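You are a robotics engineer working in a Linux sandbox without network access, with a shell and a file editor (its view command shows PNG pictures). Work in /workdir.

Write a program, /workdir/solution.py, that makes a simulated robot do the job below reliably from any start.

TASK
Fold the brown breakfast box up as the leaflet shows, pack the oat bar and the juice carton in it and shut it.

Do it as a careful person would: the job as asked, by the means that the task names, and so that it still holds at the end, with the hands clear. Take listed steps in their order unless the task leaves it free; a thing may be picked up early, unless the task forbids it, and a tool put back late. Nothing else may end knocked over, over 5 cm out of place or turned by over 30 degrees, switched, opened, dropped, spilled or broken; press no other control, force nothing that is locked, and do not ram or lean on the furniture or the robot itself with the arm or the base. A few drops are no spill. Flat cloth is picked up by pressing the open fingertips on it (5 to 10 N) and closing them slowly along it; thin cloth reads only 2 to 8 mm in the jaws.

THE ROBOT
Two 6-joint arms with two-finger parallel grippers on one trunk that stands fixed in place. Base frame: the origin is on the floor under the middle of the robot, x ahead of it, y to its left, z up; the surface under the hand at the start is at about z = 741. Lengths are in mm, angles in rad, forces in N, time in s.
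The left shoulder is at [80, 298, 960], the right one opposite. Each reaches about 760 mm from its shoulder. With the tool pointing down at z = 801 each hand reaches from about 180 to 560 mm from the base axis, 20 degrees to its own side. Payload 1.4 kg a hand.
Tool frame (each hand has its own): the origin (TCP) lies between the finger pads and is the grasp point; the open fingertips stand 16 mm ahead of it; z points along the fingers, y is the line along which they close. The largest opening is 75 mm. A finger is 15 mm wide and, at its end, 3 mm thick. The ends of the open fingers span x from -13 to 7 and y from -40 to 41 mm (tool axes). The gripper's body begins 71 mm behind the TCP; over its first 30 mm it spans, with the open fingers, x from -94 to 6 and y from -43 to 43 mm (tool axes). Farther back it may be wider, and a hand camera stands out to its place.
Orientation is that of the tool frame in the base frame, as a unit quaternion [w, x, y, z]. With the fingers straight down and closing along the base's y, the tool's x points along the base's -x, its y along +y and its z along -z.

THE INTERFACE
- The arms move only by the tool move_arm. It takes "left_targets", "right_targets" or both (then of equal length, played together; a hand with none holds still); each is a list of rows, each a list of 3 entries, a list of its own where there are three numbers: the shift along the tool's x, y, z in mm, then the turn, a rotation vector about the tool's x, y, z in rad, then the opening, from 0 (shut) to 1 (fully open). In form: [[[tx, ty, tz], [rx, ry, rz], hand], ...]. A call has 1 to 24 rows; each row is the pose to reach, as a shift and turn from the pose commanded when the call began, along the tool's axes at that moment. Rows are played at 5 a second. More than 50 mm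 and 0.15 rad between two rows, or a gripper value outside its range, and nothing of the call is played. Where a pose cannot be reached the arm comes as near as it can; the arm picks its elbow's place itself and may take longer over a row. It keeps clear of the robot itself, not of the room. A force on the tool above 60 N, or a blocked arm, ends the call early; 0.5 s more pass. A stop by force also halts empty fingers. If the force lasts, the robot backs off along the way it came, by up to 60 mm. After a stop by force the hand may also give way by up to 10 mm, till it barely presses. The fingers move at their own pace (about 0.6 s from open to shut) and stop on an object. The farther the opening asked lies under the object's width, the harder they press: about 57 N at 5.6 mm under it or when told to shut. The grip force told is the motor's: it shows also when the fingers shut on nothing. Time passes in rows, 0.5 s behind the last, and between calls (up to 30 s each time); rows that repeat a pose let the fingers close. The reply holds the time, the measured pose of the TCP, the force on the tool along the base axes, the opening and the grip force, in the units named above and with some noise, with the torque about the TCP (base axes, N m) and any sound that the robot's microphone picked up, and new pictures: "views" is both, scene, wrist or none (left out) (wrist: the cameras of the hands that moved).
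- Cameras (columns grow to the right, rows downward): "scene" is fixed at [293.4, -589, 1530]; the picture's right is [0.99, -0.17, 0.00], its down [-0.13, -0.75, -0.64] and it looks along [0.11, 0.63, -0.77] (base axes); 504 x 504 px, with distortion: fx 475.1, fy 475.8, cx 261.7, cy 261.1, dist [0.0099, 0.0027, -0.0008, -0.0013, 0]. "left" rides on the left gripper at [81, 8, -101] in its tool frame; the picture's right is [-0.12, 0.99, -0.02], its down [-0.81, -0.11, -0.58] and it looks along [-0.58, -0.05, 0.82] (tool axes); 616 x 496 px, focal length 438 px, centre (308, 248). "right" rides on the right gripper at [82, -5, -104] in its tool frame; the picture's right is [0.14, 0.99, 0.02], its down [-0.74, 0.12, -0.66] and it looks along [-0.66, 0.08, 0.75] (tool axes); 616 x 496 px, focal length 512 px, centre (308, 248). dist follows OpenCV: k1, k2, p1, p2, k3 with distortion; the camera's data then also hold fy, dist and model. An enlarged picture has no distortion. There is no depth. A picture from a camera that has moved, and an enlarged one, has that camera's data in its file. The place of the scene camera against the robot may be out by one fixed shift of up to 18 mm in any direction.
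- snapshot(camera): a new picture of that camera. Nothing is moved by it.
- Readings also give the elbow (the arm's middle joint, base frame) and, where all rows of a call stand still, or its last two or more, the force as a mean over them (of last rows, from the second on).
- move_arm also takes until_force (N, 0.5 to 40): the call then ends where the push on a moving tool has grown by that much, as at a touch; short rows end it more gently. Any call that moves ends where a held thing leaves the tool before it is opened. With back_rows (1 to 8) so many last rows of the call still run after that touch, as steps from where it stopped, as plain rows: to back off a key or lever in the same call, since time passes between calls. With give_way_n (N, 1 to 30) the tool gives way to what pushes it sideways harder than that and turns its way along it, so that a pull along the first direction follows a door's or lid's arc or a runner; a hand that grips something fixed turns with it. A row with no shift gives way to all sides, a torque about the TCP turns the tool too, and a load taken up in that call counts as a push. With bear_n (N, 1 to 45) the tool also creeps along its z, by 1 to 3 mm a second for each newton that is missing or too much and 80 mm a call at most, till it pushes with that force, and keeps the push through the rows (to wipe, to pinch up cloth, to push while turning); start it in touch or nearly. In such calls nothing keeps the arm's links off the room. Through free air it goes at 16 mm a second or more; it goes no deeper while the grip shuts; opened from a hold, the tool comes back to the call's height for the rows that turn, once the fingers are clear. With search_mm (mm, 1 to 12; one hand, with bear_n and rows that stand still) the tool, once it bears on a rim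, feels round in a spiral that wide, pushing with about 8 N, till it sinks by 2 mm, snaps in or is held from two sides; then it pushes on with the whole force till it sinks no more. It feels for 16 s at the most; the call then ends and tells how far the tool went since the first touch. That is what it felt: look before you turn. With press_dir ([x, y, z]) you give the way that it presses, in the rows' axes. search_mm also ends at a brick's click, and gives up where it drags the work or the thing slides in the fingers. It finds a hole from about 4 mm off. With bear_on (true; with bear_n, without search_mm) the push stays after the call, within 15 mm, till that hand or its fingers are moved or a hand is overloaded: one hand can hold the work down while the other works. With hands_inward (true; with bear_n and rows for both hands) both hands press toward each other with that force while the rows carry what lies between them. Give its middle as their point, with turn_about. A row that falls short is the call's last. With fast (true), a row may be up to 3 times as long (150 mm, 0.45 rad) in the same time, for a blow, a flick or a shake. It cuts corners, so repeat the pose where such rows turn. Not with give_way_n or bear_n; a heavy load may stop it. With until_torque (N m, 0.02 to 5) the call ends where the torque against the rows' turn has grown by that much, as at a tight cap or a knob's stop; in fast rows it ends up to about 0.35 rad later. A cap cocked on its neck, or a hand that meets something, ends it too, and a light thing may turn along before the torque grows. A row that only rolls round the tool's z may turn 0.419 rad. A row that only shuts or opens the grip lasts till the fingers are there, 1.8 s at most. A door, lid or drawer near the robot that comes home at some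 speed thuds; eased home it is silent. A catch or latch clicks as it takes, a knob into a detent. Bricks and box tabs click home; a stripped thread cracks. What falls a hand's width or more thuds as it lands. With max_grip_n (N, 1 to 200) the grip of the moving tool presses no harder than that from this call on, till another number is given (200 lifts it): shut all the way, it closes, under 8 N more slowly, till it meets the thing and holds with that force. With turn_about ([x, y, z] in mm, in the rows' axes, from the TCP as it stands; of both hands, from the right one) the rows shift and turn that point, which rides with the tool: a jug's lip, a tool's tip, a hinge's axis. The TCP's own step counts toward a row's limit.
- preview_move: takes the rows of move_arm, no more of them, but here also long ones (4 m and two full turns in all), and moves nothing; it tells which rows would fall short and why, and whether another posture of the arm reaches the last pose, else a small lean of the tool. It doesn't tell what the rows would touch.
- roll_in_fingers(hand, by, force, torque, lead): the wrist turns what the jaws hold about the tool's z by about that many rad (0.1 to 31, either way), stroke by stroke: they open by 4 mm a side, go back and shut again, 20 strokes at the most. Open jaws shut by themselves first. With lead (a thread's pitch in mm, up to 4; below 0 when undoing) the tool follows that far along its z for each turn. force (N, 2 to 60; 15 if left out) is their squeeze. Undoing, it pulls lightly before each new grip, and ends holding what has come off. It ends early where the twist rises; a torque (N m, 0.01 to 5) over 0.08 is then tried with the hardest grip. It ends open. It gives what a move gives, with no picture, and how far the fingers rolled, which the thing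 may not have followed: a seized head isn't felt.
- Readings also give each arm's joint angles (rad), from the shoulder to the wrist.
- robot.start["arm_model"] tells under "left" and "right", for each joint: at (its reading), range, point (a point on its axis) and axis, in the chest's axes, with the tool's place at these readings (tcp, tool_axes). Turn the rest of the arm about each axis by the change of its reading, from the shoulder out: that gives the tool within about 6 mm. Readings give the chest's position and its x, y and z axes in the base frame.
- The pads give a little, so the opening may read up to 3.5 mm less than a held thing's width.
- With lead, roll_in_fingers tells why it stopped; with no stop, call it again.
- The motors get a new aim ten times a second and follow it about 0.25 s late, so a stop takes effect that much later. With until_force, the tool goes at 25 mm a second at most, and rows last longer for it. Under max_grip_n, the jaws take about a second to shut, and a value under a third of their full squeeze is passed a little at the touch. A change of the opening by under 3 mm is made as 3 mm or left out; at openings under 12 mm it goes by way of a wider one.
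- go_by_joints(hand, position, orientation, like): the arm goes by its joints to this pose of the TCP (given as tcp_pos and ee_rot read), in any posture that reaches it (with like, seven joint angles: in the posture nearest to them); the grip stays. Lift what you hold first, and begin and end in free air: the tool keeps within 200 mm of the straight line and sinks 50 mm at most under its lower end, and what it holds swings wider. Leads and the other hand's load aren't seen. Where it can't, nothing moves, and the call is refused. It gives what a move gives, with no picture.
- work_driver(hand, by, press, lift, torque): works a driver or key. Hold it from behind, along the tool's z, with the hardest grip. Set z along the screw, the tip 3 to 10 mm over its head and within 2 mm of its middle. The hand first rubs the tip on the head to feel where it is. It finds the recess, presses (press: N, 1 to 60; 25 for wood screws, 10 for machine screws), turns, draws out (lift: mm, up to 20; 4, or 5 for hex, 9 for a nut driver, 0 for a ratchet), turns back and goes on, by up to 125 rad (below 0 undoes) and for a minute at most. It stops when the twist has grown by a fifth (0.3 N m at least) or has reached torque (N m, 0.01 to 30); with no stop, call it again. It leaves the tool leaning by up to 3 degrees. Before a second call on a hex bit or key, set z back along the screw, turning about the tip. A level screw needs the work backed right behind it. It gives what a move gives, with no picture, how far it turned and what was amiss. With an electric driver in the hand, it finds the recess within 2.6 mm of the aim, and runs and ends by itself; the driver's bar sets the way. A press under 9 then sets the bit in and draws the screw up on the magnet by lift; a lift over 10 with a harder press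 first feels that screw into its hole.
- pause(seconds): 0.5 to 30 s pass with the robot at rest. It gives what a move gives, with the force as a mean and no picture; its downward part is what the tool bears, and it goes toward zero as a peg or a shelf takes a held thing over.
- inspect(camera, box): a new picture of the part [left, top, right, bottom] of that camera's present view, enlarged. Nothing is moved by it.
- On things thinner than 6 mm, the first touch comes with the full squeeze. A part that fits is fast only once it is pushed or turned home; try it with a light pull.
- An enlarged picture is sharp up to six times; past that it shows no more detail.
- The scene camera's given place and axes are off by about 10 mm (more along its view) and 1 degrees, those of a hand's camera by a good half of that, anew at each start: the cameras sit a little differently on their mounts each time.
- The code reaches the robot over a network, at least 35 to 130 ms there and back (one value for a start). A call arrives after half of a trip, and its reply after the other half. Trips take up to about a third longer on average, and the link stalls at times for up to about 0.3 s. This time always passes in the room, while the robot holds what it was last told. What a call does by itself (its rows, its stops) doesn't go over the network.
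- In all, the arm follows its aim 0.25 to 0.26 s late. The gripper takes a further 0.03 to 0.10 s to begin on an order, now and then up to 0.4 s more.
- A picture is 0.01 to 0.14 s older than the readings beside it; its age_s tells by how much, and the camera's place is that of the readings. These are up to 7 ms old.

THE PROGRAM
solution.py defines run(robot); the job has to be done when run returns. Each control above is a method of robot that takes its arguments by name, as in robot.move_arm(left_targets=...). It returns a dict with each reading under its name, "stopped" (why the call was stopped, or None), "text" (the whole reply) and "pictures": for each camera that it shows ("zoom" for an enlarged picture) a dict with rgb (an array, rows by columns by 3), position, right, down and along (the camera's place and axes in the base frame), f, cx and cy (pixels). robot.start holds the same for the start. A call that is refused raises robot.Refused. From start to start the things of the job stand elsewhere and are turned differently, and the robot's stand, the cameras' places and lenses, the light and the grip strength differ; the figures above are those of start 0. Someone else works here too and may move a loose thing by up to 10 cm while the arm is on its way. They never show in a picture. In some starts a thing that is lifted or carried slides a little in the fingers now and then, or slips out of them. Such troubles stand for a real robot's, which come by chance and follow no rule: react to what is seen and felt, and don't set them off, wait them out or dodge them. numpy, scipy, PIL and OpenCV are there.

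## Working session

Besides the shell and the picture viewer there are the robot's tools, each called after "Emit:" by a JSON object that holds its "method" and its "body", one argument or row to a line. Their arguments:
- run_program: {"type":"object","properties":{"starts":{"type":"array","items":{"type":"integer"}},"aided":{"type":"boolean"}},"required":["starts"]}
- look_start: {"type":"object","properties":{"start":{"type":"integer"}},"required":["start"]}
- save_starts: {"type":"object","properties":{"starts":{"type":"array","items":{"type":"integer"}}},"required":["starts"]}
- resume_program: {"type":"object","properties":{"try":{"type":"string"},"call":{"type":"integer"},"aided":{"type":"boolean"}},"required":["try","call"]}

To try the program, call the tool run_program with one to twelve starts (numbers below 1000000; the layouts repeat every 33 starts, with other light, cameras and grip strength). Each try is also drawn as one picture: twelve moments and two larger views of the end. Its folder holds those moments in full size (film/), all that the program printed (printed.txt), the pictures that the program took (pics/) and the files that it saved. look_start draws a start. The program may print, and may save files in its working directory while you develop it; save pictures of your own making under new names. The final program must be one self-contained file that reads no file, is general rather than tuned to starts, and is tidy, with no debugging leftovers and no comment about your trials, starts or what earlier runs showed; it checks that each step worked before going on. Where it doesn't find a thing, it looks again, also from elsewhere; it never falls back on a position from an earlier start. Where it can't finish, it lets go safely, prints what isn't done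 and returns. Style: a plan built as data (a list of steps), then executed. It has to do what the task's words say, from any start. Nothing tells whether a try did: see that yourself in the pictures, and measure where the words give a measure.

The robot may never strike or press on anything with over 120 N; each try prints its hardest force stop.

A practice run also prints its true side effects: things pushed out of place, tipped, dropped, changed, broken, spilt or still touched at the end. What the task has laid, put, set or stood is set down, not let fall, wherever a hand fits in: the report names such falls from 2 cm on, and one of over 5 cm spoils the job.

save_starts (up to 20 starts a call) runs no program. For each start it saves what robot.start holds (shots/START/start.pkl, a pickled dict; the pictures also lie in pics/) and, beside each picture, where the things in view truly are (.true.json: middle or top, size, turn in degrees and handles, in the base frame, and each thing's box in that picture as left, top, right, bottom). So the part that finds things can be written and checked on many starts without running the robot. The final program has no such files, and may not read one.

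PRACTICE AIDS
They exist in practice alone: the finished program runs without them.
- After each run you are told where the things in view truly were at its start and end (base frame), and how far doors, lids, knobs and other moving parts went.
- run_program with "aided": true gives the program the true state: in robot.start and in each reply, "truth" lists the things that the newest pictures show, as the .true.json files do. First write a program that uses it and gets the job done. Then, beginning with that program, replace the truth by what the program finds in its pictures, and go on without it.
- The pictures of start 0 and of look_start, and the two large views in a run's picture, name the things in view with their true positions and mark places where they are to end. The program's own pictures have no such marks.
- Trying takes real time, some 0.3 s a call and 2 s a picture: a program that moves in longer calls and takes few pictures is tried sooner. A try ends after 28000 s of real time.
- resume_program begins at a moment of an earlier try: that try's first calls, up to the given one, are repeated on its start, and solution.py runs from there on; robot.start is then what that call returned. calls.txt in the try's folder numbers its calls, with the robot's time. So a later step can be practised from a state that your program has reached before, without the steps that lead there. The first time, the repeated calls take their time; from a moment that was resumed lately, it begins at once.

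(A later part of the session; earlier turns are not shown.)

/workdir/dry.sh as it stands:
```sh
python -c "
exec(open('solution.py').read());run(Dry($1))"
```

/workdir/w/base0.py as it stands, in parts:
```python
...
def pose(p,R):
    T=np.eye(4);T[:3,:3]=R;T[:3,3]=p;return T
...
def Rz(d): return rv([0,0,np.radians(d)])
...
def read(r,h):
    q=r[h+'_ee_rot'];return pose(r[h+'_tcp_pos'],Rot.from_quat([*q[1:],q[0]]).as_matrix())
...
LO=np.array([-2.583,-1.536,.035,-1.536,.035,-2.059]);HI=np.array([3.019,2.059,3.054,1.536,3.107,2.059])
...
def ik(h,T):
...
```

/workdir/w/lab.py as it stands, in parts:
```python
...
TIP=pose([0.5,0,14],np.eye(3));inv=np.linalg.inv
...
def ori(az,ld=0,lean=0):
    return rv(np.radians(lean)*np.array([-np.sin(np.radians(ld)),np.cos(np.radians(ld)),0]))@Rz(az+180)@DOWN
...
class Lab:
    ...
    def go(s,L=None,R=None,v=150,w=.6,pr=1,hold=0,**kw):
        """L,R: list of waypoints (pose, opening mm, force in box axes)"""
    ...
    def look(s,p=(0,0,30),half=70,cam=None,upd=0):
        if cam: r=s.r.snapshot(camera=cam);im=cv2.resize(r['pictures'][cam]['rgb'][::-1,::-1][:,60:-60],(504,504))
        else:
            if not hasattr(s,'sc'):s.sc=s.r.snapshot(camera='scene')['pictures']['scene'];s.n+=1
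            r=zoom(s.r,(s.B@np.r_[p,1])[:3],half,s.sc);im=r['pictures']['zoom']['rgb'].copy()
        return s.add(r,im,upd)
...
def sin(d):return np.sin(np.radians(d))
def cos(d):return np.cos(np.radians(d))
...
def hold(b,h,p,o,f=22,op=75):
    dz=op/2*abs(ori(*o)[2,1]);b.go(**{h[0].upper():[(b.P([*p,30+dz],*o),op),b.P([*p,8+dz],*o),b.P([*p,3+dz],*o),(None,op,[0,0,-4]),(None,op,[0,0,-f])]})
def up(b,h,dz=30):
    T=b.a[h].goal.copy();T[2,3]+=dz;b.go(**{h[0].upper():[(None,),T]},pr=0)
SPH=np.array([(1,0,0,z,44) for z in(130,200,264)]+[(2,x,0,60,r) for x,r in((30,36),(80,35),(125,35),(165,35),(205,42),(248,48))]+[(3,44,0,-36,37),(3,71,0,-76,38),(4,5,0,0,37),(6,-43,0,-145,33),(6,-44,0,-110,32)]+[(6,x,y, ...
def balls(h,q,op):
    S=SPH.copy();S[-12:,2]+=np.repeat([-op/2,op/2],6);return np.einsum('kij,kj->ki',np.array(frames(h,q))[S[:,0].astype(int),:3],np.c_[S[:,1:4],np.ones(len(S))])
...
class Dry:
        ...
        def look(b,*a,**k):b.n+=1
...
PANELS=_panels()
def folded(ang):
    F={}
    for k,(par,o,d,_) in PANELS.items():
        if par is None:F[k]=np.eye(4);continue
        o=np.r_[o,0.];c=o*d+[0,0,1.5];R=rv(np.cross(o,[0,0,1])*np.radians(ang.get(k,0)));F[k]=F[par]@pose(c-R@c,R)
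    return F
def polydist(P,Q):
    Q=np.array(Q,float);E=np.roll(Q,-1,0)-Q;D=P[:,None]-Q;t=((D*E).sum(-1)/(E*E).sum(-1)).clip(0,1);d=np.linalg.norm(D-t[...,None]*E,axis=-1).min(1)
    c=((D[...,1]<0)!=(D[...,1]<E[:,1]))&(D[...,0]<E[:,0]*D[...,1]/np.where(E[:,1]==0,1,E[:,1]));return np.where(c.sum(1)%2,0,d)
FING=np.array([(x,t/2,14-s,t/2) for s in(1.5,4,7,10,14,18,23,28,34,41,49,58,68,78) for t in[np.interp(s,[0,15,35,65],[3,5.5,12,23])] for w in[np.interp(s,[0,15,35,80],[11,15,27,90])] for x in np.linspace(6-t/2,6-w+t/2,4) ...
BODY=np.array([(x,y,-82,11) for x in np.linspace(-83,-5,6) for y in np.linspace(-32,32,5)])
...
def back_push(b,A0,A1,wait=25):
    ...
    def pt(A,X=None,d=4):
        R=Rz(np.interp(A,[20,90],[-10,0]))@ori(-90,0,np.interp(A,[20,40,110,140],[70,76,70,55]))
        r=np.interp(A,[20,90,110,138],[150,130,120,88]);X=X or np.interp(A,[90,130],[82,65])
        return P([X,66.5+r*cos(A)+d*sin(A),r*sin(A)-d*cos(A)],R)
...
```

Emit:
{"method": "resume_program", "body": {
  "try": "024_start6",
  "call": 20,
  "aided": true
}}

```text
start 6: the program ran to its end; ended at 181 s after 59 calls; force stops 0; side effects: togo right inner is still touched; picture: runs/030_start6/film.png
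truly, at the start (base frame, mm): brown breakfast box middle [405.0, 51.0, 734.0], turned -86.0 degrees; oat bar middle [398.0, 422.0, 742.0], turned -111.0 degrees; brown breakfast box inside top [409.0, 51.0, 735.0], turned -86.0 degrees; juice carton middle [639.0, -189.0, 748.0], turned -176.0 degrees; brown breakfast box left front ear middle [297.0, 179.0, 734.0], turned to -0.0 degrees (shut 90.0, open 0.0); brown breakfast box left outer wall middle [396.0, 194.0, 734.0], turned to 0.0 degrees (shut 90.0, open 0.0); brown breakfast box left wall top middle [393.0, 231.0, 734.0], turned to 0.0 degrees (shut 90.0, open 0.0); brown breakfast box left inner wall middle [391.0, 269.0, 734.0], turned to 0.0 degrees (shut 90.0, open 0.0); brown breakfast box front wall middle [304.0, 45.0, 734.0], turned to 0.0 degrees (shut 90.0, open 0.0); brown breakfast box left back ear middle [496.0, 192.0, 734.0], turned to 0.0 degrees (shut 90.0, open 0.0); brown breakfast box back wall middle [506.0, 57.0, 734.0], turned to -0.0 degrees (shut 90.0, open 0.0); brown breakfast box right inner wall middle [418.0, -167.0, 734.0], turned to 0.0 degrees (shut 90.0, open 0.0); brown breakfast box right front ear middle [314.0, -90.0, 734.0], turned to -0.0 degrees (shut 90.0, open 0.0); brown breakfast box right outer wall middle [414.0, -92.0, 734.0], turned to 0.0 degrees (shut 90.0, open 0.0); brown breakfast box right wall top middle [416.0, -130.0, 734.0], turned to 0.0 degrees (shut 90.0, open 0.0); brown breakfast box left lid wing middle [598.0, 186.0, 734.0], turned to 0.0 degrees (shut 90.0, open 0.0)
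truly, at the end (base frame, mm): brown breakfast box middle [430.0, -13.0, 734.0], turned -97.0 degrees; oat bar middle [398.0, 422.0, 742.0], turned -111.0 degrees; brown breakfast box inside top [434.0, -13.0, 736.0], turned -97.0 degrees; juice carton middle [639.0, -189.0, 748.0], turned -176.0 degrees; brown breakfast box right wall top middle [409.0, -192.0, 734.0], turned to -0.1 degrees (shut 90.0, open 0.0); brown breakfast box right inner wall middle [404.0, -229.0, 734.0], turned to 0.1 degrees (shut 90.0, open 0.0); brown breakfast box right outer wall middle [413.0, -155.0, 734.0], turned to -0.0 degrees (shut 90.0, open 0.0); brown breakfast box right front ear middle [333.0, -137.0, 763.0], turned to -1.1 degrees (shut 90.0, open 0.0); brown breakfast box front wall middle [349.0, -3.0, 765.0], turned to 63.1 degrees (shut 90.0, open 0.0); brown breakfast box right back ear middle [488.0, -155.0, 767.0], turned to 8.1 degrees (shut 90.0, open 0.0); brown breakfast box left front ear middle [375.0, 128.0, 769.0], turned to 22.0 degrees (shut 90.0, open 0.0); brown breakfast box right lid wing middle [527.0, -148.0, 861.0], turned to 3.1 degrees (shut 90.0, open 0.0); brown breakfast box left outer wall middle [447.0, 129.0, 734.0], turned to 0.0 degrees (shut 90.0, open 0.0); brown breakfast box back wall middle [508.0, -22.0, 766.0], turned to 69.2 degrees (shut 90.0, open 0.0); brown breakfast box left wall top middle [451.0, 167.0, 734.0], turned to 1.2 degrees (shut 90.0, open 0.0); brown breakfast box left inner wall middle [456.0, 204.0, 735.0], turned to 0.9 degrees (shut 90.0, open 0.0)
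truly, parts that move: brown breakfast box left front ear turns from 90 (shut) to 0 (open) degrees: -0 at the start, -0 to 69.8 on the way, 22 at the end; brown breakfast box left outer wall turns from 90 (shut) to 0 (open) degrees: 0 at the start, -6.9 to 4.3 on the way, 0 at the end; brown breakfast box left wall top turns from 90 (shut) to 0 (open) degrees: 0 at the start, -0.3 to 4.7 on the way, 1.2 at the end; brown breakfast box left inner wall turns from 90 (shut) to 0 (open) degrees: 0 at the start, 0 to 1.4 on the way, 0.9 at the end; brown breakfast box front wall turns from 90 (shut) to 0 (open) degrees: 0 at the start, 0 to 107.9 on the way, 63.1 at the end; brown breakfast box left back ear turns from 90 (shut) to 0 (open) degrees: 0 at the start, -5.2 to 0.7 on the way, -1.4 at the end; brown breakfast box back wall turns from 90 (shut) to 0 (open) degrees: -0 at the start, -0 to 132.7 on the way, 69.2 at the end; brown breakfast box right inner wall turns from 90 (shut) to 0 (open) degrees: 0 at the start, 0 to 1.3 on the way, 0.1 at the end
resumed (np.float64(0.7999999999999545), '/workdir/runs/024_start6/state.pkl')
2 r [116.3 103.   12.8] err [ 0.9  0.4 -1.7] f [-0.4 -0.8 -0.3] op 2.2
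5 r [116.3  69.7  39.6] err [ -0.9 -15.6  -2.6] f [-3.1  4.7 -4. ] op 2.2
   # 6  box [-5.3 -6.8  1. ] -2.0 t1 bw=64 rbe=42
7 r [116.3  69.7  39.6] err [-1.3 -6.9 -3.5] f [-2.5  2.8 -3.6] op 2.2
   # 8  box [-4.1 -3.5  0. ] -0.4 t0
   # 11  box [-4.4 -1.4  0. ] -0.9 t0 bw=27 rbe=22
12 l [-216.   -0.    3.] err [-1.4 -3.6 -3.5] f [  0.2   0.6 -17.7] op 54.0
   # 14  box [-0.  0.  0.] -0.0 t0
15 r [ 98.  169.3  98.4] err [4.6 9.1 0.3] f [-1.6 -1.5 -1.6] op 0.0
   # 16  box [-1.  -0.3 16. ] -0.2 t7 bw=38 lfe=3 low=4 lwt=2 rlw=6
17 r [ 79.9  59.4 127.4] err [ 5.9 13.9 -0.6] f [-3.9 -1.9 -0.2] op 0.0
   # 18  box [-1.  -0.3 18. ] -0.2 t7 bw=87 l=4 lbe=-5
19 r [65.   2.7 60.8] err [-3.9  6.5  9.2] f [-1.2 -0.7 -3.1] op 0.0
   # 20  box [ 0. -1.  0.] -0.1 t0 bw=131 lbe=-1 lfe=1 low=0 lwt=-0 rbe=0 rlw=3
   # 21  box [ 0. -1.  0.] -0.1 t0
   # 23  box [ 0. -1.  0.] -0.1 t0 bw=75 rbe=8
26 r [ 60. -25.   9.] err [ 7.6 -8.1 -3.9] f [  0.2   0.7 -19.7] op 39.4
flick left [-167.  -96.    0.] [array([4., 3.]), array([1.4, 1.4]), array([-40.2,  45.6])]
   # 31  box [-4.2 -0.9  0. ] 0.5 t0 lfe=70
   # 33  box [-4.2 -0.9  0. ] 0.5 t0 lfe=33
35 l [-116.3 -103.    12.8] err [-2.2 -1.9  0.1] f [ 2.2  2.6 -1.6] op 2.2
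38 l [-116.3  -92.5   29.5] err [-3.2 21.2 11.6] f [ 1.1 -1.7 -3.5] op 2.2
   # 39  box [ 2.8 18.8  8. ] -2.3 t6 fw=18 lfe=44
40 l [-120.5  -62.4   38. ] err [1.6 9.3 1.6] f [-1.6 -1.6  0.9] op 2.2
   # 41  box [17.4 -3.8  6. ] -8.2 t3 fw=84 lfe=8 low=2
   # 44  box [  9.1 -11.7   0. ] -3.9 t0 fw=41 lfe=29
45 r [180.  -20.    7.4] err [ 5.4 -9.7 -2.7] f [ -0.2   0.1 -18.1] op 59.4
   CLEAR 46 arm 123 [10, 21] body 13
   # 48  box [0.1 0.1 0. ] -0.0 t0 bw=70
49 l [-55.  -70.5  53.5] err [ -2.5 -10.   -3.7] f [-0.5  1.4 -0.1] op 0.0
   # 50  box [-0.   1.1  0. ] -0.0 t0 fw=78 low=0
51 l [-55.  -28.   36.7] err [ -0.8 -18.6   8.8] f [-0.3  5.9 -8.4] op 0.0
   # 52  box [ 2.5 11.7  3. ] -2.7 t2 fw=105 low=-7 lwt=5 row=2
   # 53  box [ 2.7 11.9  3. ] -2.9 t1 fw=108 lfe=22
   # 55  box [ 2.7 11.9  0. ] -2.9 t0 fw=63 low=0 lwt=1 row=-0
   # 57  box [0. 0. 0.] 0.0 t0
```

View /workdir/w/m.png

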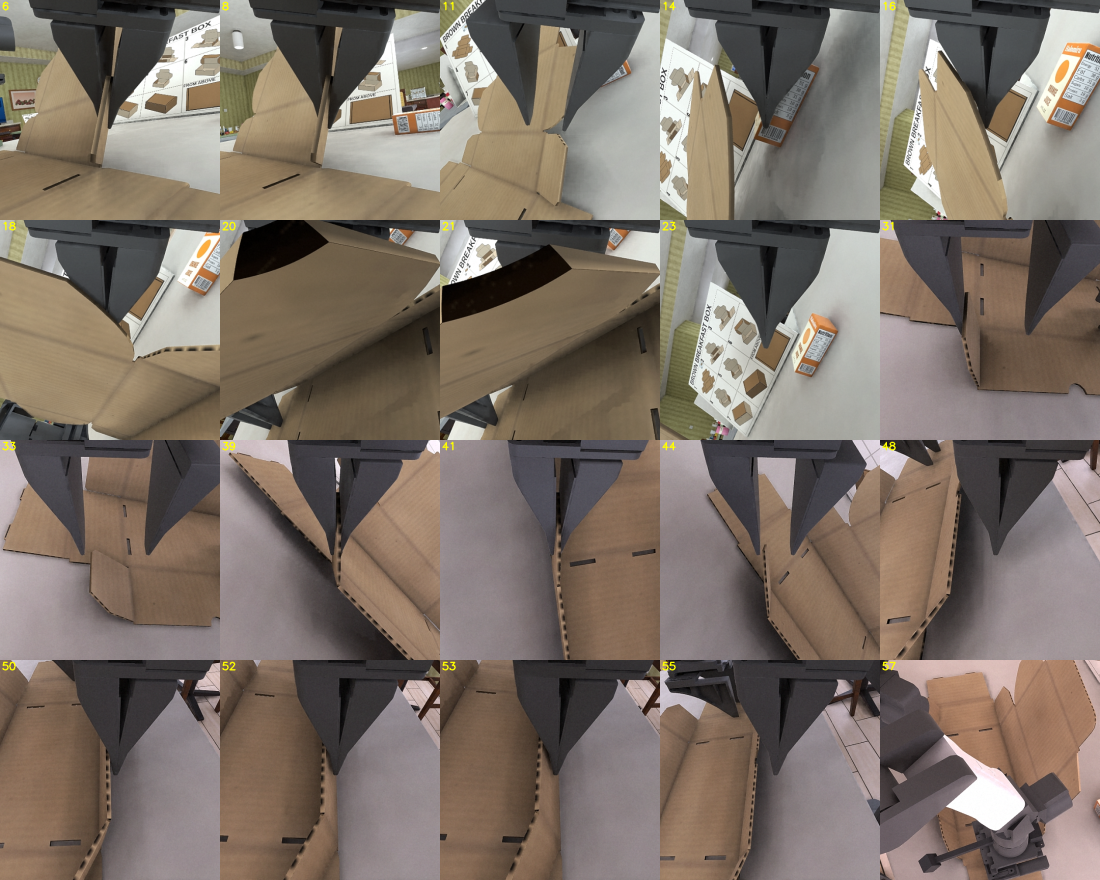

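```bash
cd /workdir && cat > solution.py <<'E'
exec(open('/workdir/w/lab.py').read())
def front_push(b,A1,F,wait,X=-20,first=0):
    P=b.P
    pt=lambda A,r=54,d=3:P([X,-66.5-r*cos(A)-d*sin(A),1.5+r*sin(A)-d*cos(A)],180,270,np.interp(A,[40,110],[25,0]))
    if first:
        b.go(L=[P([-180,-90,130],-120,180,15),(P([X,-135,100],180,270,20),0),P([X,-135,22],180,270,25)],pr=0)
        b.go(L=[P([X,-115,25],180,270,25)]+[pt(A) for A in(60,75,90)],pr=0)
    n=np.array([0,sin(A1),cos(A1)])
    b.go(L=[pt(A) for A in(90,105,120,132)]+[(pt(A1),0,F*n)]);b.look(cam='left')
    for w in wait:b.r.pause(seconds=w)
    if wait:b.look(cam='left')
    b.go(L=[pt(A) for A in(130,115,100,85,70,55)],v=50,pr=0);b.look(cam='left',upd=1)
def run(robot):
    b=Lab(robot);P=b.P
    F=lambda e:b.B@folded({'fw':90,'lfe':e})['lfe'];T=F(-5)@inv(F(15))@b.a['left'].goal
    b.go(L=T);b.look(cam='left',upd=1)
    hold(b,'right',(180,-25),(270,-45,12),op=60,f=28)
    b.go(L=[(None,o) for o in range(8,76,6)],pr=0);up(b,'left',70);b.look(cam='left',upd=1)
    front_push(b,140,3,[],first=1)
    front_push(b,140,3,[])
    front_push(b,140,3,[30])
    front_push(b,140,3,[30,30,30])
    front_push(b,155,10,[])
    front_push(b,165,20,[20])
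E
sh dry.sh "'030',62" 2>&1 | grep -v gap | tail -4; sed -n 59,64p runs/030_start6/calls.txt
```

```text
59 130.0 s move_arm
60 130.1 s snapshot
61 134.2 s move_arm
62 134.3 s snapshot
63 136.8 s move_arm
64 139.0 s move_arm
```

Emit:
{"method": "resume_program", "body": {
  "try": "030_start6",
  "call": 62,
  "aided": true
}}

```text
start 6: the program ran to its end; ended at 330 s after 41 calls; force stops 0; side effects: togo right inner is still touched; picture: runs/031_start6/film.png
truly, at the start (base frame, mm): brown breakfast box middle [405.0, 51.0, 734.0], turned -86.0 degrees; oat bar middle [398.0, 422.0, 742.0], turned -111.0 degrees; brown breakfast box inside top [409.0, 51.0, 735.0], turned -86.0 degrees; juice carton middle [639.0, -189.0, 748.0], turned -176.0 degrees; brown breakfast box left front ear middle [297.0, 179.0, 734.0], turned to -0.0 degrees (shut 90.0, open 0.0); brown breakfast box left outer wall middle [396.0, 194.0, 734.0], turned to 0.0 degrees (shut 90.0, open 0.0); brown breakfast box left wall top middle [393.0, 231.0, 734.0], turned to 0.0 degrees (shut 90.0, open 0.0); brown breakfast box left inner wall middle [391.0, 269.0, 734.0], turned to 0.0 degrees (shut 90.0, open 0.0); brown breakfast box front wall middle [304.0, 45.0, 734.0], turned to 0.0 degrees (shut 90.0, open 0.0); brown breakfast box left back ear middle [496.0, 192.0, 734.0], turned to 0.0 degrees (shut 90.0, open 0.0); brown breakfast box back wall middle [506.0, 57.0, 734.0], turned to -0.0 degrees (shut 90.0, open 0.0); brown breakfast box right inner wall middle [418.0, -167.0, 734.0], turned to 0.0 degrees (shut 90.0, open 0.0); brown breakfast box right front ear middle [314.0, -90.0, 734.0], turned to -0.0 degrees (shut 90.0, open 0.0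); brown breakfast box right outer wall middle [414.0, -92.0, 734.0], turned to 0.0 degrees (shut 90.0, open 0.0); brown breakfast box right wall top middle [416.0, -130.0, 734.0], turned to 0.0 degrees (shut 90.0, open 0.0); brown breakfast box left lid wing middle [598.0, 186.0, 734.0], turned to 0.0 degrees (shut 90.0, open 0.0)
truly, at the end (base frame, mm): brown breakfast box middle [454.0, -33.0, 734.0], turned -110.0 degrees; oat bar middle [398.0, 422.0, 742.0], turned -111.0 degrees; brown breakfast box inside top [458.0, -34.0, 736.0], turned -110.0 degrees; juice carton middle [639.0, -189.0, 748.0], turned -176.0 degrees; brown breakfast box front wall middle [383.0, -7.0, 767.0], turned to 74.9 degrees (shut 90.0, open 0.0); brown breakfast box right wall top middle [393.0, -203.0, 734.0], turned to -0.2 degrees (shut 90.0, open 0.0); brown breakfast box right inner wall middle [380.0, -238.0, 734.0], turned to 0.4 degrees (shut 90.0, open 0.0); brown breakfast box right front ear middle [329.0, -129.0, 764.0], turned to -18.9 degrees (shut 90.0, open 0.0); brown breakfast box right outer wall middle [405.0, -167.0, 734.0], turned to -0.3 degrees (shut 90.0, open 0.0); brown breakfast box left front ear middle [430.0, 119.0, 766.0], turned to 2.8 degrees (shut 90.0, open 0.0); brown breakfast box right back ear middle [479.0, -185.0, 767.0], turned to 8.2 degrees (shut 90.0, open 0.0); brown breakfast box left outer wall middle [502.0, 102.0, 734.0], turned to 0.1 degrees (shut 90.0, open 0.0); brown breakfast box back wall middle [529.0, -60.0, 766.0], turned to 67.6 degrees (shut 90.0, open 0.0); brown breakfast box right lid wing middle [522.0, -188.0, 860.0], turned to 3.1 degrees (shut 90.0, open 0.0); brown breakfast box left wall top middle [515.0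, 138.0, 734.0], turned to 0.5 degrees (shut 90.0, open 0.0); brown breakfast box left back ear middle [575.0, 67.0, 764.0], turned to -1.2 degrees (shut 90.0, open 0.0)
truly, parts that move: brown breakfast box left front ear turns from 90 (shut) to 0 (open) degrees: -0 at the start, -14.7 to 69.8 on the way, 2.8 at the end; brown breakfast box left outer wall turns from 90 (shut) to 0 (open) degrees: 0 at the start, -0.7 to 4.3 on the way, 0.1 at the end; brown breakfast box left wall top turns from 90 (shut) to 0 (open) degrees: 0 at the start, -0.3 to 1.8 on the way, 0.5 at the end; brown breakfast box left inner wall turns from 90 (shut) to 0 (open) degrees: 0 at the start, 0 to 1.4 on the way, 0.2 at the end; brown breakfast box front wall turns from 90 (shut) to 0 (open) degrees: 0 at the start, 0 to 118.7 on the way, 74.9 at the end; brown breakfast box left back ear turns from 90 (shut) to 0 (open) degrees: 0 at the start, -5.2 to 0.7 on the way, -1.2 at the end; brown breakfast box back wall turns from 90 (shut) to 0 (open) degrees: -0 at the start, -0 to 132.7 on the way, 67.6 at the end; brown breakfast box right inner wall turns from 90 (shut) to 0 (open) degrees: 0 at the start, 0 to 1.7 on the way, 0.4 at the end
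resumed (np.float64(1.5000000000000853), '/workdir/runs/030_start6/state.pkl')
1 l [-120.9  -67.9   38. ] err [ 1.2 -7.9  1.2] f [ 0.8  2.3 -0.7] op 2.2
   # 2  box [ 17.1 -22.2   6. ] -10.7 t3 fw=86 lfe=-14 low=2 rbe=8 rlw=3
3 r [180.  -25.    7.4] err [  7.9 -14.5  -4.6] f [  0.   -0.3 -23.8] op 59.4
   # 6  box [-4.5  9.6  0. ] 0.6 t0 fw=47 lfe=6 low=0
   CLEAR 7 arm 93 [10, 21] body 15
10 l [-20.  -27.1  38.5] err [ -0.  -26.9   2.3] f [-1.1  5.8 -5.4] op 0.0
   # 11  box [0.3 0.3 0. ] -0.3 t0 bw=69 fw=107 rfe=-11
   # 13  box [0.3 0.3 0. ] -0.3 t0 fw=56 rfe=-1
14 l [-20.  -27.1  38.5] err [ -4.2 -26.8   0.6] f [-0.3  5.6 -5.1] op 0.0
   # 15  box [-0.   0.2  0. ] -0.0 t0 fw=108 rfe=-13
   # 17  box [-0.   0.2  0. ] -0.0 t0 fw=58 rfe=-1
18 l [-20.  -27.1  38.5] err [ -3.6 -27.    0.9] f [-0.6  5.6 -4.6] op 0.0
   # 19  box [-0. -0.  0.] -0.0 t0 fw=108 rfe=-12
   # 20  box [0.2 1.3 0. ] -0.3 t0
   # 22  box [0.2 1.3 0. ] -0.3 t0 fw=63 rfe=-1
23 l [-20.  -27.1  38.5] err [ -1.4 -27.2  -0.2] f [-0.9  5.6 -4.6] op 0.0
   # 24  box [-0.  0.  0.] 0.0 t0 fw=108 rfe=-14
   # 25  box [0.4 2.1 0. ] -0.6 t0 lfe=4
   # 27  box [0.4 2.1 0. ] -0.6 t0 fw=64 rfe=-1
28 l [-20.  -18.8  27. ] err [ -0.8 -20.2  -8.3] f [-0.3  6.3 -7. ] op 0.0
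   # 29  box [ 4.5 18.2  0. ] -4.6 t0 fw=114 rfe=-27
   # 31  box [ 4.5 18.4  0. ] -4.5 t0 fw=66 rfe=-10
32 l [-20.  -15.1  18.4] err [  0.1 -33.4 -19.5] f [ -1.2   6.9 -14.9] op 0.0
   # 33  box [ 4.3 16.4  0. ] -4.2 t0 bw=68 fw=119 rfe=-36
   # 34  box [ 4.3 16.6  0. ] -4.3 t0
   # 36  box [ 4.5 16.6  0. ] -4.3 t0 fw=75 rfe=-19
```

View /workdir/w/m.png

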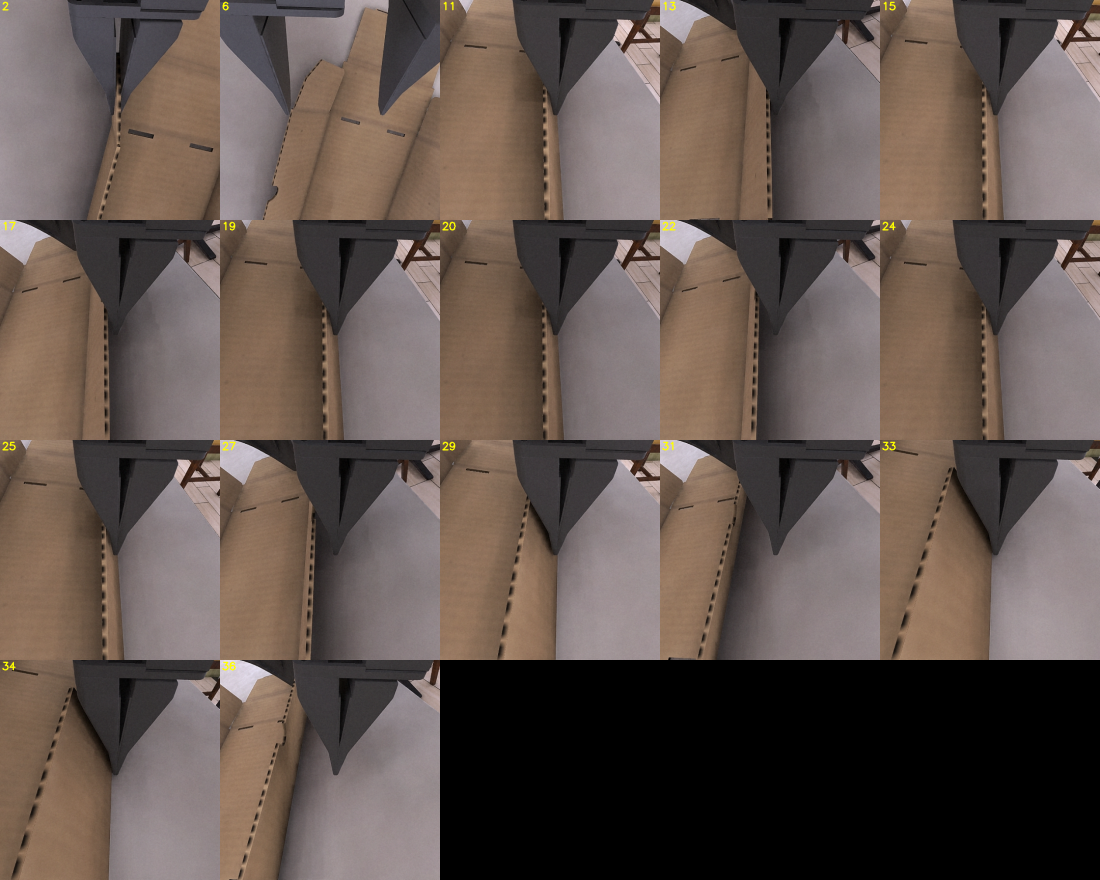

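```bash
cd /workdir && cat >> w/lab.py <<'E'
def front_push(b,A1,F,wait,X=-25,first=0):
    P=b.P
    pt=lambda A,r=56,d=3:P([X,-66.5-r*cos(A)-d*sin(A),1.5+r*sin(A)-d*cos(A)],180,270,np.interp(A,[40,140],[25,5]))
    W=lambda A,F=None:(pt(A),0,(F or np.interp(A,[50,90,140],[0,3,4.5]))*np.array([0,sin(A),cos(A)]))
    if first:
        b.go(L=[P([-180,-90,130],-120,180,15),(P([X,-130,100],180,270,15),0),P([X,-130,22],180,270,22)],pr=0)
        b.go(L=[P([X,-112,28],180,270,25)]+[W(A) for A in(60,75,90)],v=80)
    b.go(L=[W(A) for A in(90,100,110,120,130)]+[W(A1,F)],v=60);b.look(cam='left')
    for w in wait:b.r.pause(seconds=w)
    if wait:b.look(cam='left')
    b.go(L=[W(130),W(115)]+[pt(A) for A in(100,85,70,60)],v=50,pr=0);b.look(cam='left',upd=1)
E
cat > solution.py <<'E'
exec(open('/workdir/w/lab.py').read())
def run(robot):
    b=Lab(robot);P=b.P
    hold(b,'right',(216,0),(270,-45,8),op=54,f=28)
    b.go(L=[(None,o) for o in range(8,76,6)],pr=0);up(b,'left',70);b.look(cam='left',upd=1)
    front_push(b,140,5,[],first=1)
    front_push(b,148,10,[])
    front_push(b,155,18,[20])
E
sh dry.sh "'031',64" 2>&1 | grep -v gap | tail -4
```

```text
(no output)
```

Emit:
{"method": "resume_program", "body": {
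  "try": "031_start6",
  "call": 64,
  "aided": true
}}

```text
start 6: the program ran to its end; ended at 192 s after 21 calls; force stops 0; side effects: togo right inner is still touched; picture: runs/032_start6/film.png
truly, at the start (base frame, mm): brown breakfast box middle [405.0, 51.0, 734.0], turned -86.0 degrees; oat bar middle [398.0, 422.0, 742.0], turned -111.0 degrees; brown breakfast box inside top [409.0, 51.0, 735.0], turned -86.0 degrees; juice carton middle [639.0, -189.0, 748.0], turned -176.0 degrees; brown breakfast box left front ear middle [297.0, 179.0, 734.0], turned to -0.0 degrees (shut 90.0, open 0.0); brown breakfast box left outer wall middle [396.0, 194.0, 734.0], turned to 0.0 degrees (shut 90.0, open 0.0); brown breakfast box left wall top middle [393.0, 231.0, 734.0], turned to 0.0 degrees (shut 90.0, open 0.0); brown breakfast box left inner wall middle [391.0, 269.0, 734.0], turned to 0.0 degrees (shut 90.0, open 0.0); brown breakfast box front wall middle [304.0, 45.0, 734.0], turned to 0.0 degrees (shut 90.0, open 0.0); brown breakfast box left back ear middle [496.0, 192.0, 734.0], turned to 0.0 degrees (shut 90.0, open 0.0); brown breakfast box back wall middle [506.0, 57.0, 734.0], turned to -0.0 degrees (shut 90.0, open 0.0); brown breakfast box right inner wall middle [418.0, -167.0, 734.0], turned to 0.0 degrees (shut 90.0, open 0.0); brown breakfast box right front ear middle [314.0, -90.0, 734.0], turned to -0.0 degrees (shut 90.0, open 0.0); brown breakfast box right outer wall middle [414.0, -92.0, 734.0], turned to 0.0 degrees (shut 90.0, open 0.0); brown breakfast box right wall top middle [416.0, -130.0, 734.0], turned to 0.0 degrees (shut 90.0, open 0.0); brown breakfast box left lid wing middle [598.0,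 186.0, 734.0], turned to 0.0 degrees (shut 90.0, open 0.0)
truly, at the end (base frame, mm): brown breakfast box middle [445.0, -18.0, 734.0], turned -105.0 degrees; oat bar middle [398.0, 422.0, 742.0], turned -111.0 degrees; brown breakfast box inside top [448.0, -19.0, 736.0], turned -105.0 degrees; juice carton middle [639.0, -189.0, 748.0], turned -176.0 degrees; brown breakfast box right wall top middle [397.0, -192.0, 734.0], turned to -0.3 degrees (shut 90.0, open 0.0); brown breakfast box right inner wall middle [387.0, -228.0, 734.0], turned to 0.3 degrees (shut 90.0, open 0.0); brown breakfast box front wall middle [384.0, -1.0, 768.0], turned to 96.5 degrees (shut 90.0, open 0.0); brown breakfast box right outer wall middle [407.0, -156.0, 734.0], turned to -0.0 degrees (shut 90.0, open 0.0); brown breakfast box right back ear middle [486.0, -169.0, 765.0], turned to 8.2 degrees (shut 90.0, open 0.0); brown breakfast box left front ear middle [399.0, 127.0, 769.0], turned to -41.9 degrees (shut 90.0, open 0.0); brown breakfast box right lid wing middle [543.0, -172.0, 850.0], turned to 1.1 degrees (shut 90.0, open 0.0); brown breakfast box left outer wall middle [483.0, 120.0, 734.0], turned to 0.0 degrees (shut 90.0, open 0.0); brown breakfast box back wall middle [526.0, -40.0, 764.0], turned to 58.6 degrees (shut 90.0, open 0.0); brown breakfast box left wall top middle [493.0, 157.0, 734.0], turned to 1.2 degrees (shut 90.0, open 0.0); brown breakfast box left back ear middle [562.0, 90.0, 762.0], turned to -0.8 degrees (shut 90.0, open 0.0); brown breakfast box left inner wall middle [503.0, 193.0, 735.0], turned to 0.3 degrees (shut 90.0, open 0.0)
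truly, parts that move: brown breakfast box left front ear turns from 90 (shut) to 0 (open) degrees: -0 at the start, -73.6 to 7.6 on the way, -41.9 at the end; brown breakfast box left outer wall turns from 90 (shut) to 0 (open) degrees: 0 at the start, 0 to 1.9 on the way, 0 at the end; brown breakfast box left wall top turns from 90 (shut) to 0 (open) degrees: 0 at the start, -0.3 to 1.2 on the way, 1.2 at the end; brown breakfast box left inner wall turns from 90 (shut) to 0 (open) degrees: 0 at the start, 0 to 0.3 on the way, 0.3 at the end; brown breakfast box front wall turns from 90 (shut) to 0 (open) degrees: 0 at the start, 0 to 161 on the way, 96.5 at the end; brown breakfast box left back ear turns from 90 (shut) to 0 (open) degrees: 0 at the start, -1.4 to 0 on the way, -0.8 at the end; brown breakfast box back wall turns from 90 (shut) to 0 (open) degrees: -0 at the start, -0 to 69.9 on the way, 58.6 at the end; brown breakfast box right inner wall turns from 90 (shut) to 0 (open) degrees: 0 at the start, 0 to 2.5 on the way, 0.3 at the end
resumed (np.float64(3.5000000000000853), '/workdir/runs/031_start6/state.pkl')
1 r [216.    0.    5.7] err [  2.  -10.4  -4.1] f [  0.5   0.2 -21.4] op 53.5
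   # 4  box [ 15.8 -10.9   0. ] -9.6 t0 fw=47 lfe=6 rbe=8
7 l [-25.  -69.5  57.5] err [ 0.8  2.9 -3.2] f [-0.5  2.   0.2] op 0.0
8 l [-25.  -25.5  39.8] err [-4.4 -9.7 -4.5] f [-0.2  4.  -4.1] op 0.0
   # 9  box [-2.4 22.6  0. ] -5.2 t0 bw=58 fw=104
   # 11  box [-2.4 22.8  0. ] -5.4 t0 fw=53
12 l [-25.  -20.6  33.7] err [ 6.8 -1.8  4.8] f [ -1.2   6.5 -12.5] op 0.0
   # 13  box [-0.2  2.2  0. ] -0.3 t0 fw=139 lfe=-5 rfe=-5
   # 15  box [-0.2  2.2  0. ] -0.3 t0 fw=72 lfe=-1 rfe=-1
16 l [-25.  -17.   27.9] err [ 4.3 -4.6  7. ] f [ -0.9   8.8 -19.9] op 0.0
   # 17  box [0. 0. 0.] -0.0 t0 fw=143 lfe=-12 rfe=-11
   # 18  box [-0.1  0.4  0. ] 0.0 t0 fw=161 lfe=-74 rfe=-74
   # 20  box [-0.1  0.4  0. ] 0.0 t0 fw=96 lfe=-42 rfe=-42
```

View /workdir/w/m.png

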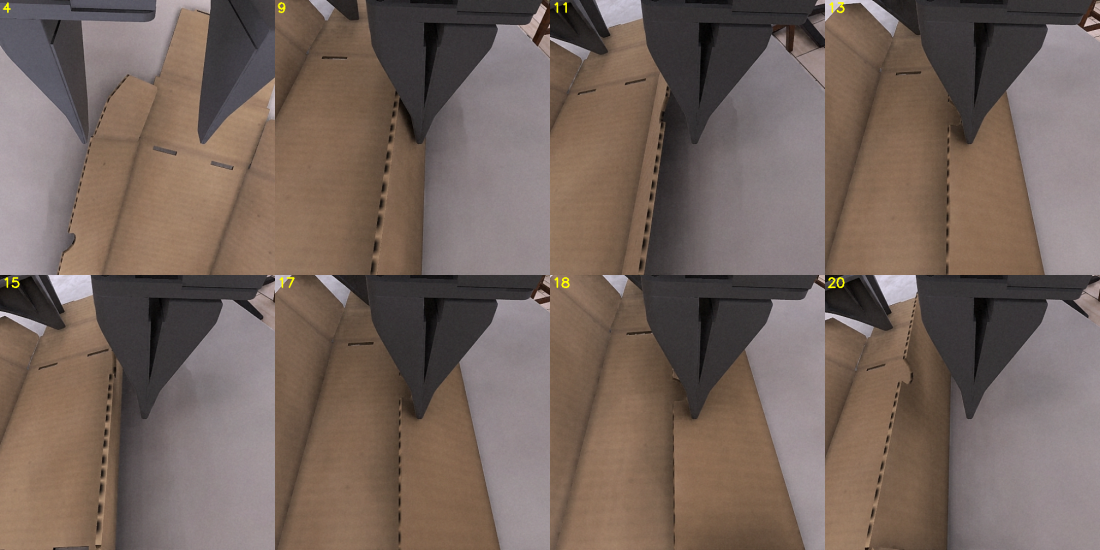

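```bash
cd /workdir && cat > w/opt.py <<'E'
exec(open('/workdir/w/lab.py').read())
b=Lab(Dry());b.B=pose([430,0,738],Rz(-90))
for a in b.a.values():a.cal=a.cal*0
SS=np.r_[14-FING[:,2],14-FING[:,2],np.full(len(BODY)+len(SPH)-12,90.)]
def score(h,T,op,ang,touch=(),det=0):
    q=ik(h,T@inv(TIP))
    if q is None:return -99
    m=min((q-LO).min(),(HI-q).min(),(q[2]-.3)*.6)
    if m<0.05 and not det:return -50+m
    I=inv(b.B);M=I@T@inv(TIP);S=np.vstack([FING*[1,s,1,1]+[0,s*op/2,0,0] for s in(1,-1)]+[BODY]);W=balls(h,q,op)
    P=np.vstack([S[:,:3]@M[:3,:3].T+M[:3,3],W[:-12]@I[:3,:3].T+I[:3,3]]);r=np.r_[S[:,3],SPH[:-12,4]]
    p=W[6:];out={'joint':m*80,'robot':(np.hypot(np.maximum(p[:,0]-158,0),np.maximum(abs(p[:,2]-830)-45,0))-SPH[6:,4]).min()*.6}
    k=1/np.clip(SS/80,.01,1);far=SS>20;out['table']=((P[:,2]-r-3)*k)[far].min()
    for n,F in folded(ang).items():
        Q=(P-F[:3,3])@F[:3,:3];d=np.hypot(polydist(Q[:,:2],PANELS[n][3]),Q[:,2]-1.5)-1.5-r
        out[n]=(d*k)[far].min()+(12 if n in touch else 0)
    return {k:round(float(v)) for k,v in sorted(out.items(),key=lambda e:e[1])[:4]} if det else min(out.values())
def best(h,p,op,ang,touch=(),azs=range(-165,76,30),side=0):
    from scipy.optimize import minimize
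    print('--',np.round(p),ang)
    for az in azs:
        T=lambda x:b.P(p,az,np.degrees(np.arctan2(x[1],x[0])),np.hypot(*x))@pose([0,-side*op/2,0],np.eye(3));f=lambda x:-score(h,T(x),op,ang,touch)
        G=[(x,y) for x in range(-30,76,20) for y in range(-60,21,20)];x=min(G,key=f)
        x=minimize(f,x,method='Nelder-Mead',options=dict(maxfev=40,initial_simplex=np.array(x)+[[0,0],[8,0],[0,8]])).x
        if f(x)<0:print(az,round(np.degrees(np.arctan2(x[1],x[0]))),round(np.hypot(*x)),score(h,T(x),op,ang,touch,1))
def earpt(ang,sx,sy,E,d=48,h=20,off=4):
    return (folded(ang)['bw' if sy>0 else 'fw']@[sx*(105+d*cos(E)+off*sin(E)),sy*(66.5+h),1.5+d*sin(E)-off*cos(E),1])[:3]
E
python - <<'E'
exec(open('/workdir/w/opt.py').read())
for sy,n in((1,'rbe'),(-1,'rfe')):
  for E in(-15,45,100,145):
    ang={'fw':82,'bw':80,n:E};best('right',earpt(ang,1,sy,E),0,ang,[n])
E
```

```text
-- [150.  86.  18.] {'fw': 82, 'bw': 80, 'rbe': -15}
-165 -72 49 {'fw': 39, 'rbe': 39, 'table': 40, 'riw': 41}
-135 -42 59 {'rbe': 23, 'table': 23, 'rfe': 23, 'riw': 25}
-105 -38 64 {'rbe': 21, 'rfe': 21, 'table': 21, 'riw': 21}
-75 -2 69 {'rbe': 12, 'table': 12, 'joint': 27, 'riw': 32}
-45 -93 58 {'table': 16, 'riw': 16, 'rlw': 16, 'l': 22}
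-15 -75 57 {'table': 32, 'rlw': 32, 'rfe': 32, 'riw': 33}
15 -54 50 {'rfe': 35, 'rbe': 35, 'fw': 38, 'rlw': 38}
45 -34 65 {'joint': 18, 'table': 18, 'riw': 18, 'rfe': 19}
-- [142.  39.  27.] {'fw': 82, 'bw': 80, 'rbe': 45}
-165 19 37 {'rlw': 32, 'table': 32, 'rbe': 32, 'riw': 33}
-135 -1 41 {'rbe': 31, 'table': 31, 'rlw': 32, 'riw': 37}
-105 2 49 {'rbe': 35, 'rlw': 35, 'table': 35, 'riw': 46}
-75 -7 61 {'rbe': 35, 'rlw': 35, 'table': 35, 'riw': 35}
-45 -118 44 {'l': 29, 'fw': 29, 'rbe': 29, 'rfe': 31}
-15 -128 41 {'l': 28, 'rbe': 28, 'fw': 28, 'rfe': 31}
15 -146 35 {'fw': 23, 'rbe': 23, 'l': 23, 'table': 37}
45 -20 69 {'rfe': 19, 'table': 19, 'joint': 19, 'rbe': 22}
-- [101.  23.  30.] {'fw': 82, 'bw': 80, 'rbe': 100}
-165 -21 37 {'joint': 39, 'rlw': 39, 'table': 39, 'riw': 39}
-135 -29 48 {'rlw': 40, 'table': 40, 'riw': 40, 'rfe': 40}
-105 -54 40 {'rfe': 32, 'rbe': 32, 'rlw': 32, 'fw': 35}
-75 -23 61 {'rlw': 25, 'rfe': 25, 'table': 25, 'riw': 38}
-45 -37 47 {'rlw': 33, 'rfe': 33, 'rbe': 33, 'table': 34}
-15 -21 46 {'rbe': 36, 'table': 36, 'riw': 36, 'rlw': 39}
15 -17 49 {'rbe': 39, 'table': 39, 'rfe': 39, 'riw': 40}
45 -35 32 {'joint': 18, 'fw': 19, 'rbe': 19, 'rfe': 20}
-- [68. 40. 27.] {'fw': 82, 'bw': 80, 'rbe': 145}
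-165 -47 35 {'joint': 28, 'rlw': 28, 'rfe': 39, 'fw': 41}
-135 -61 42 {'rlw': 24, 'fw': 24, 'rfe': 33, 'bw': 42}
-105 -72 35 {'fw': 19, 'l': 19, 'rlw': 19, 'rbe': 30}
-75 -91 32 {'l': 17, 'fw': 17, 'rbe': 17, 'rfe': 22}
-45 -93 34 {'rfe': 20, 'rbe': 20, 'fw': 23, 'l': 26}
-15 -34 45 {'table': 40, 'riw': 40, 'rbe': 40, 'fw': 40}
15 -36 36 {'fw': 41, 'rlw': 41, 'rbe': 41, 'l': 42}
45 -28 34 {'fw': 22, 'joint': 22, 'rlw': 22, 'rfe': 29}
-- [150. -85.  19.] {'fw': 82, 'bw': 80, 'rfe': -15}
-165 -97 41 {'joint': 22, 'rfe': 22, 'robot': 30, 'fw': 56}
-135 -112 49 {'robot': 24, 'rfe': 24, 'table': 25, 'joint': 36}
-105 45 39 {'rbe': 24, 'rfe': 24, 'table': 25, 'riw': 25}
-75 41 45 {'rfe': 27, 'rlw': 27, 'table': 27, 'riw': 27}
-45 -74 46 {'robot': 23, 'rfe': 23, 'joint': 23, 'table': 34}
-15 -84 40 {'robot': 31, 'rfe': 31, 'fw': 31, 'joint': 35}
15 -117 36 {'fw': 31, 'robot': 31, 'rfe': 31, 'table': 35}
45 -127 34 {'robot': 28, 'rfe': 28, 'fw': 28, 'table': 30}
75 -152 43 {'joint': 21, 'table': 21, 'fw': 21, 'rfe': 30}
-- [142. -38.  26.] {'fw': 82, 'bw': 80, 'rfe': 45}
-165 -43 40 {'rfe': 39, 'joint': 40, 'table': 40, 'riw': 42}
-135 -37 47 {'rfe': 45, 'joint': 45, 'table': 45, 'riw': 47}
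-105 -35 55 {'rfe': 44, 'table': 44, 'joint': 44, 'robot': 46}
-75 -18 58 {'table': 35, 'rfe': 35, 'riw': 43, 'joint': 50}
-45 -27 49 {'table': 29, 'rfe': 29, 'joint': 51, 'riw': 66}
-15 -43 50 {'table': 29, 'rfe': 30, 'joint': 31, 'fw': 37}
15 -26 51 {'rfe': 36, 'joint': 36, 'table': 36, 'fw': 49}
45 -60 43 {'joint': 22, 'robot': 22, 'fw': 22, 'rfe': 34}
-- [101. -22.  28.] {'fw': 82, 'bw': 80, 'rfe': 100}
-165 -6 34 {'table': 41, 'riw': 41, 'joint': 41, 'rlw': 41}
-135 -16 39 {'table': 45, 'riw': 45, 'rfe': 45, 'rlw': 45}
-105 -24 52 {'rlw': 49, 'fw': 49, 'table': 49, 'riw': 49}
-75 -20 52 {'rlw': 48, 'fw': 48, 'table': 48, 'rfe': 49}
-45 -14 48 {'rfe': 39, 'rlw': 39, 'table': 39, 'fw': 47}
-15 -5 47 {'table': 32, 'rfe': 32, 'rlw': 32, 'riw': 32}
15 1 48 {'rfe': 33, 'table': 33, 'riw': 33, 'rlw': 34}
45 -7 37 {'fw': 14, 'joint': 14, 'rfe': 14, 'rlw': 70}
-- [ 68. -39.  26.] {'fw': 82, 'bw': 80, 'rfe': 145}
-165 3 41 {'fw': 23, 'rlw': 23, 'table': 25, 'row': 25}
-135 -6 45 {'table': 25, 'riw': 25, 'fw': 25, 'rlw': 25}
-105 -8 56 {'table': 31, 'rwt': 31, 'fw': 31, 'riw': 31}
-75 -6 60 {'fw': 27, 'rbe': 27, 'rlw': 28, 'rfe': 34}
-45 -6 39 {'rlw': 24, 'fw': 24, 'rfe': 24, 'l': 30}
-15 3 38 {'rfe': 24, 'fw': 24, 'rlw': 24, 'l': 26}
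15 8 50 {'rfe': 22, 'rlw': 22, 'table': 23, 'riw': 23}
45 44 26 {'l': 12, 'rfe': 12, 'tf': 13, 'rlw': 15}
```

```bash
cd /workdir && cat >> w/lab.py <<'E'
def mori(sx,az,ld,lean):return ori(az,ld,lean) if sx>0 else ori(180-az,180-ld,lean)
def ear_pose(b,sx,sy,W,E,d=47,h=20,off=4):
    p=(folded({'bw':W,'fw':W})['bw' if sy>0 else 'fw']@[sx*(105+d*cos(E)+off*sin(E)),sy*(66.5+h),1.5+d*sin(E)-off*cos(E),1])[:3]
    K=np.array([[-110,5,52],[-115,0,47],[-130,-30,47],[-135,-60,42]] if sy>0 else [[-140,-60,45],[-135,-37,47],[-130,-20,42],[-130,-10,42]])
    return b.P(p,mori(sx,*[np.interp(E,[0,45,100,145],k) for k in K.T]))
def ear_sweep(b,sx,sy,W,E0,E1=145,wait=10):
    h='right' if sx>0 else 'left';go=lambda W,**kw:b.go(**{h[0].upper():W},**kw);pt=lambda E,*a:ear_pose(b,sx,sy,W,E,*a)
    go([(pt(E0,100,70),0),pt(E0-20,95,30),pt(E0-30)],pr=0)
    go([pt(E) for E in np.linspace(E0-10,90,5)],v=80,pr=0);b.look(cam=h)
    go([pt(E) for E in np.linspace(90,E1,4)[1:]],v=60);b.r.pause(seconds=wait);b.look(cam=h)
    go([pt(E) for E in np.linspace(E1,55,6)[1:]],v=60,pr=0);T=pt(55);go(pose(b.B[:3,:3]@[45*sx,0,65],np.eye(3))@T,pr=0);b.look(cam=h,upd=1)
E
python - <<'E'
s=open('/workdir/w/lab.py').read()
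s=s.replace("@ori(-90,0,np.interp(A,[20,40,110,140],[70,76,70,55]))","@ori(np.interp(A,[90,135],[-90,-125]),0,np.interp(A,[20,40,110,140],[70,76,72,60]))").replace("[90,130],[82,65]","[90,130],[82,76]").replace("[20,90,110,138],[150,130,120,88]","[20,90,115,138],[150,135,125,90]")
open('/workdir/w/lab.py','w').write(s)
exec(open('/workdir/w/opt.py').read())
for sy,n in((1,'rbe'),(-1,'rfe')):
  for E in(-40,-15,10,45,75,100,125,145):
    ang={'fw':85,'bw':85,'rbe':80,n:E};print(n,E,score('right',ear_pose(b,1,sy,85,E),0,ang,[n],1))
for g,p in((dict(fw=85,bw=85,rbe=80,rfe=80,lbe=80,lfe=80),(60,-10,12)),):
    best('right',p,20,g,['base'])
E
```

```text
rbe -40 {'rbe': 3, 'joint': 9, 'table': 13, 'riw': 53}
rbe -15 {'rbe': -7, 'table': 14, 'joint': 24, 'riw': 45}
rbe 10 {'rbe': 15, 'table': 18, 'joint': 37, 'riw': 41}
rbe 45 {'table': 29, 'rlw': 34, 'rbe': 38, 'riw': 39}
rbe 75 {'rlw': 34, 'table': 37, 'riw': 37, 'rbe': 46}
rbe 100 {'rlw': 30, 'rfe': 38, 'table': 43, 'riw': 43}
rbe 125 {'rlw': 14, 'rfe': 26, 'fw': 33, 'bw': 50}
rbe 145 {'rlw': 13, 'fw': 25, 'rfe': 28, 'bw': 36}
rfe -40 {'rfe': -3, 'robot': 12, 'joint': 13, 'table': 51}
rfe -15 {'rfe': 7, 'joint': 17, 'robot': 22, 'table': 52}
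rfe 10 {'joint': 25, 'rfe': 26, 'robot': 34, 'table': 53}
rfe 45 {'table': 44, 'joint': 46, 'riw': 46, 'rfe': 47}
rfe 75 {'table': 44, 'riw': 44, 'rfe': 49, 'rwt': 53}
rfe 100 {'rbe': 35, 'table': 44, 'riw': 44, 'rlw': 44}
rfe 125 {'rbe': 13, 'rlw': 24, 'fw': 35, 'rfe': 39}
rfe 145 {'rbe': 7, 'rlw': 15, 'fw': 20, 'rfe': 26}
-- [ 60 -10  12] {'fw': 85, 'bw': 85, 'rbe': 80, 'rfe': 80, 'lbe': 80, 'lfe': 80}
-165 -143 15 {'joint': 12, 'rfe': 12, 'l': 12, 'tf': 13}
-135 -136 24 {'l': 20, 'fw': 20, 'tf': 21, 'rfe': 34}
-105 -121 25 {'fw': 25, 'l': 25, 'tf': 25, 'rfe': 37}
-75 -88 21 {'fw': 25, 'tf': 26, 'rfe': 26, 'l': 26}
-45 -52 21 {'tf': 21, 'fw': 21, 'l': 23, 'rfe': 24}
-15 -54 13 {'fw': 21, 'tf': 21, 'l': 21, 'rfe': 42}
15 -11 18 {'fw': 20, 'rfe': 20, 'tf': 20, 'l': 20}
45 6 21 {'rfe': 7, 'rlw': 7, 'fw': 7, 'l': 19}
```

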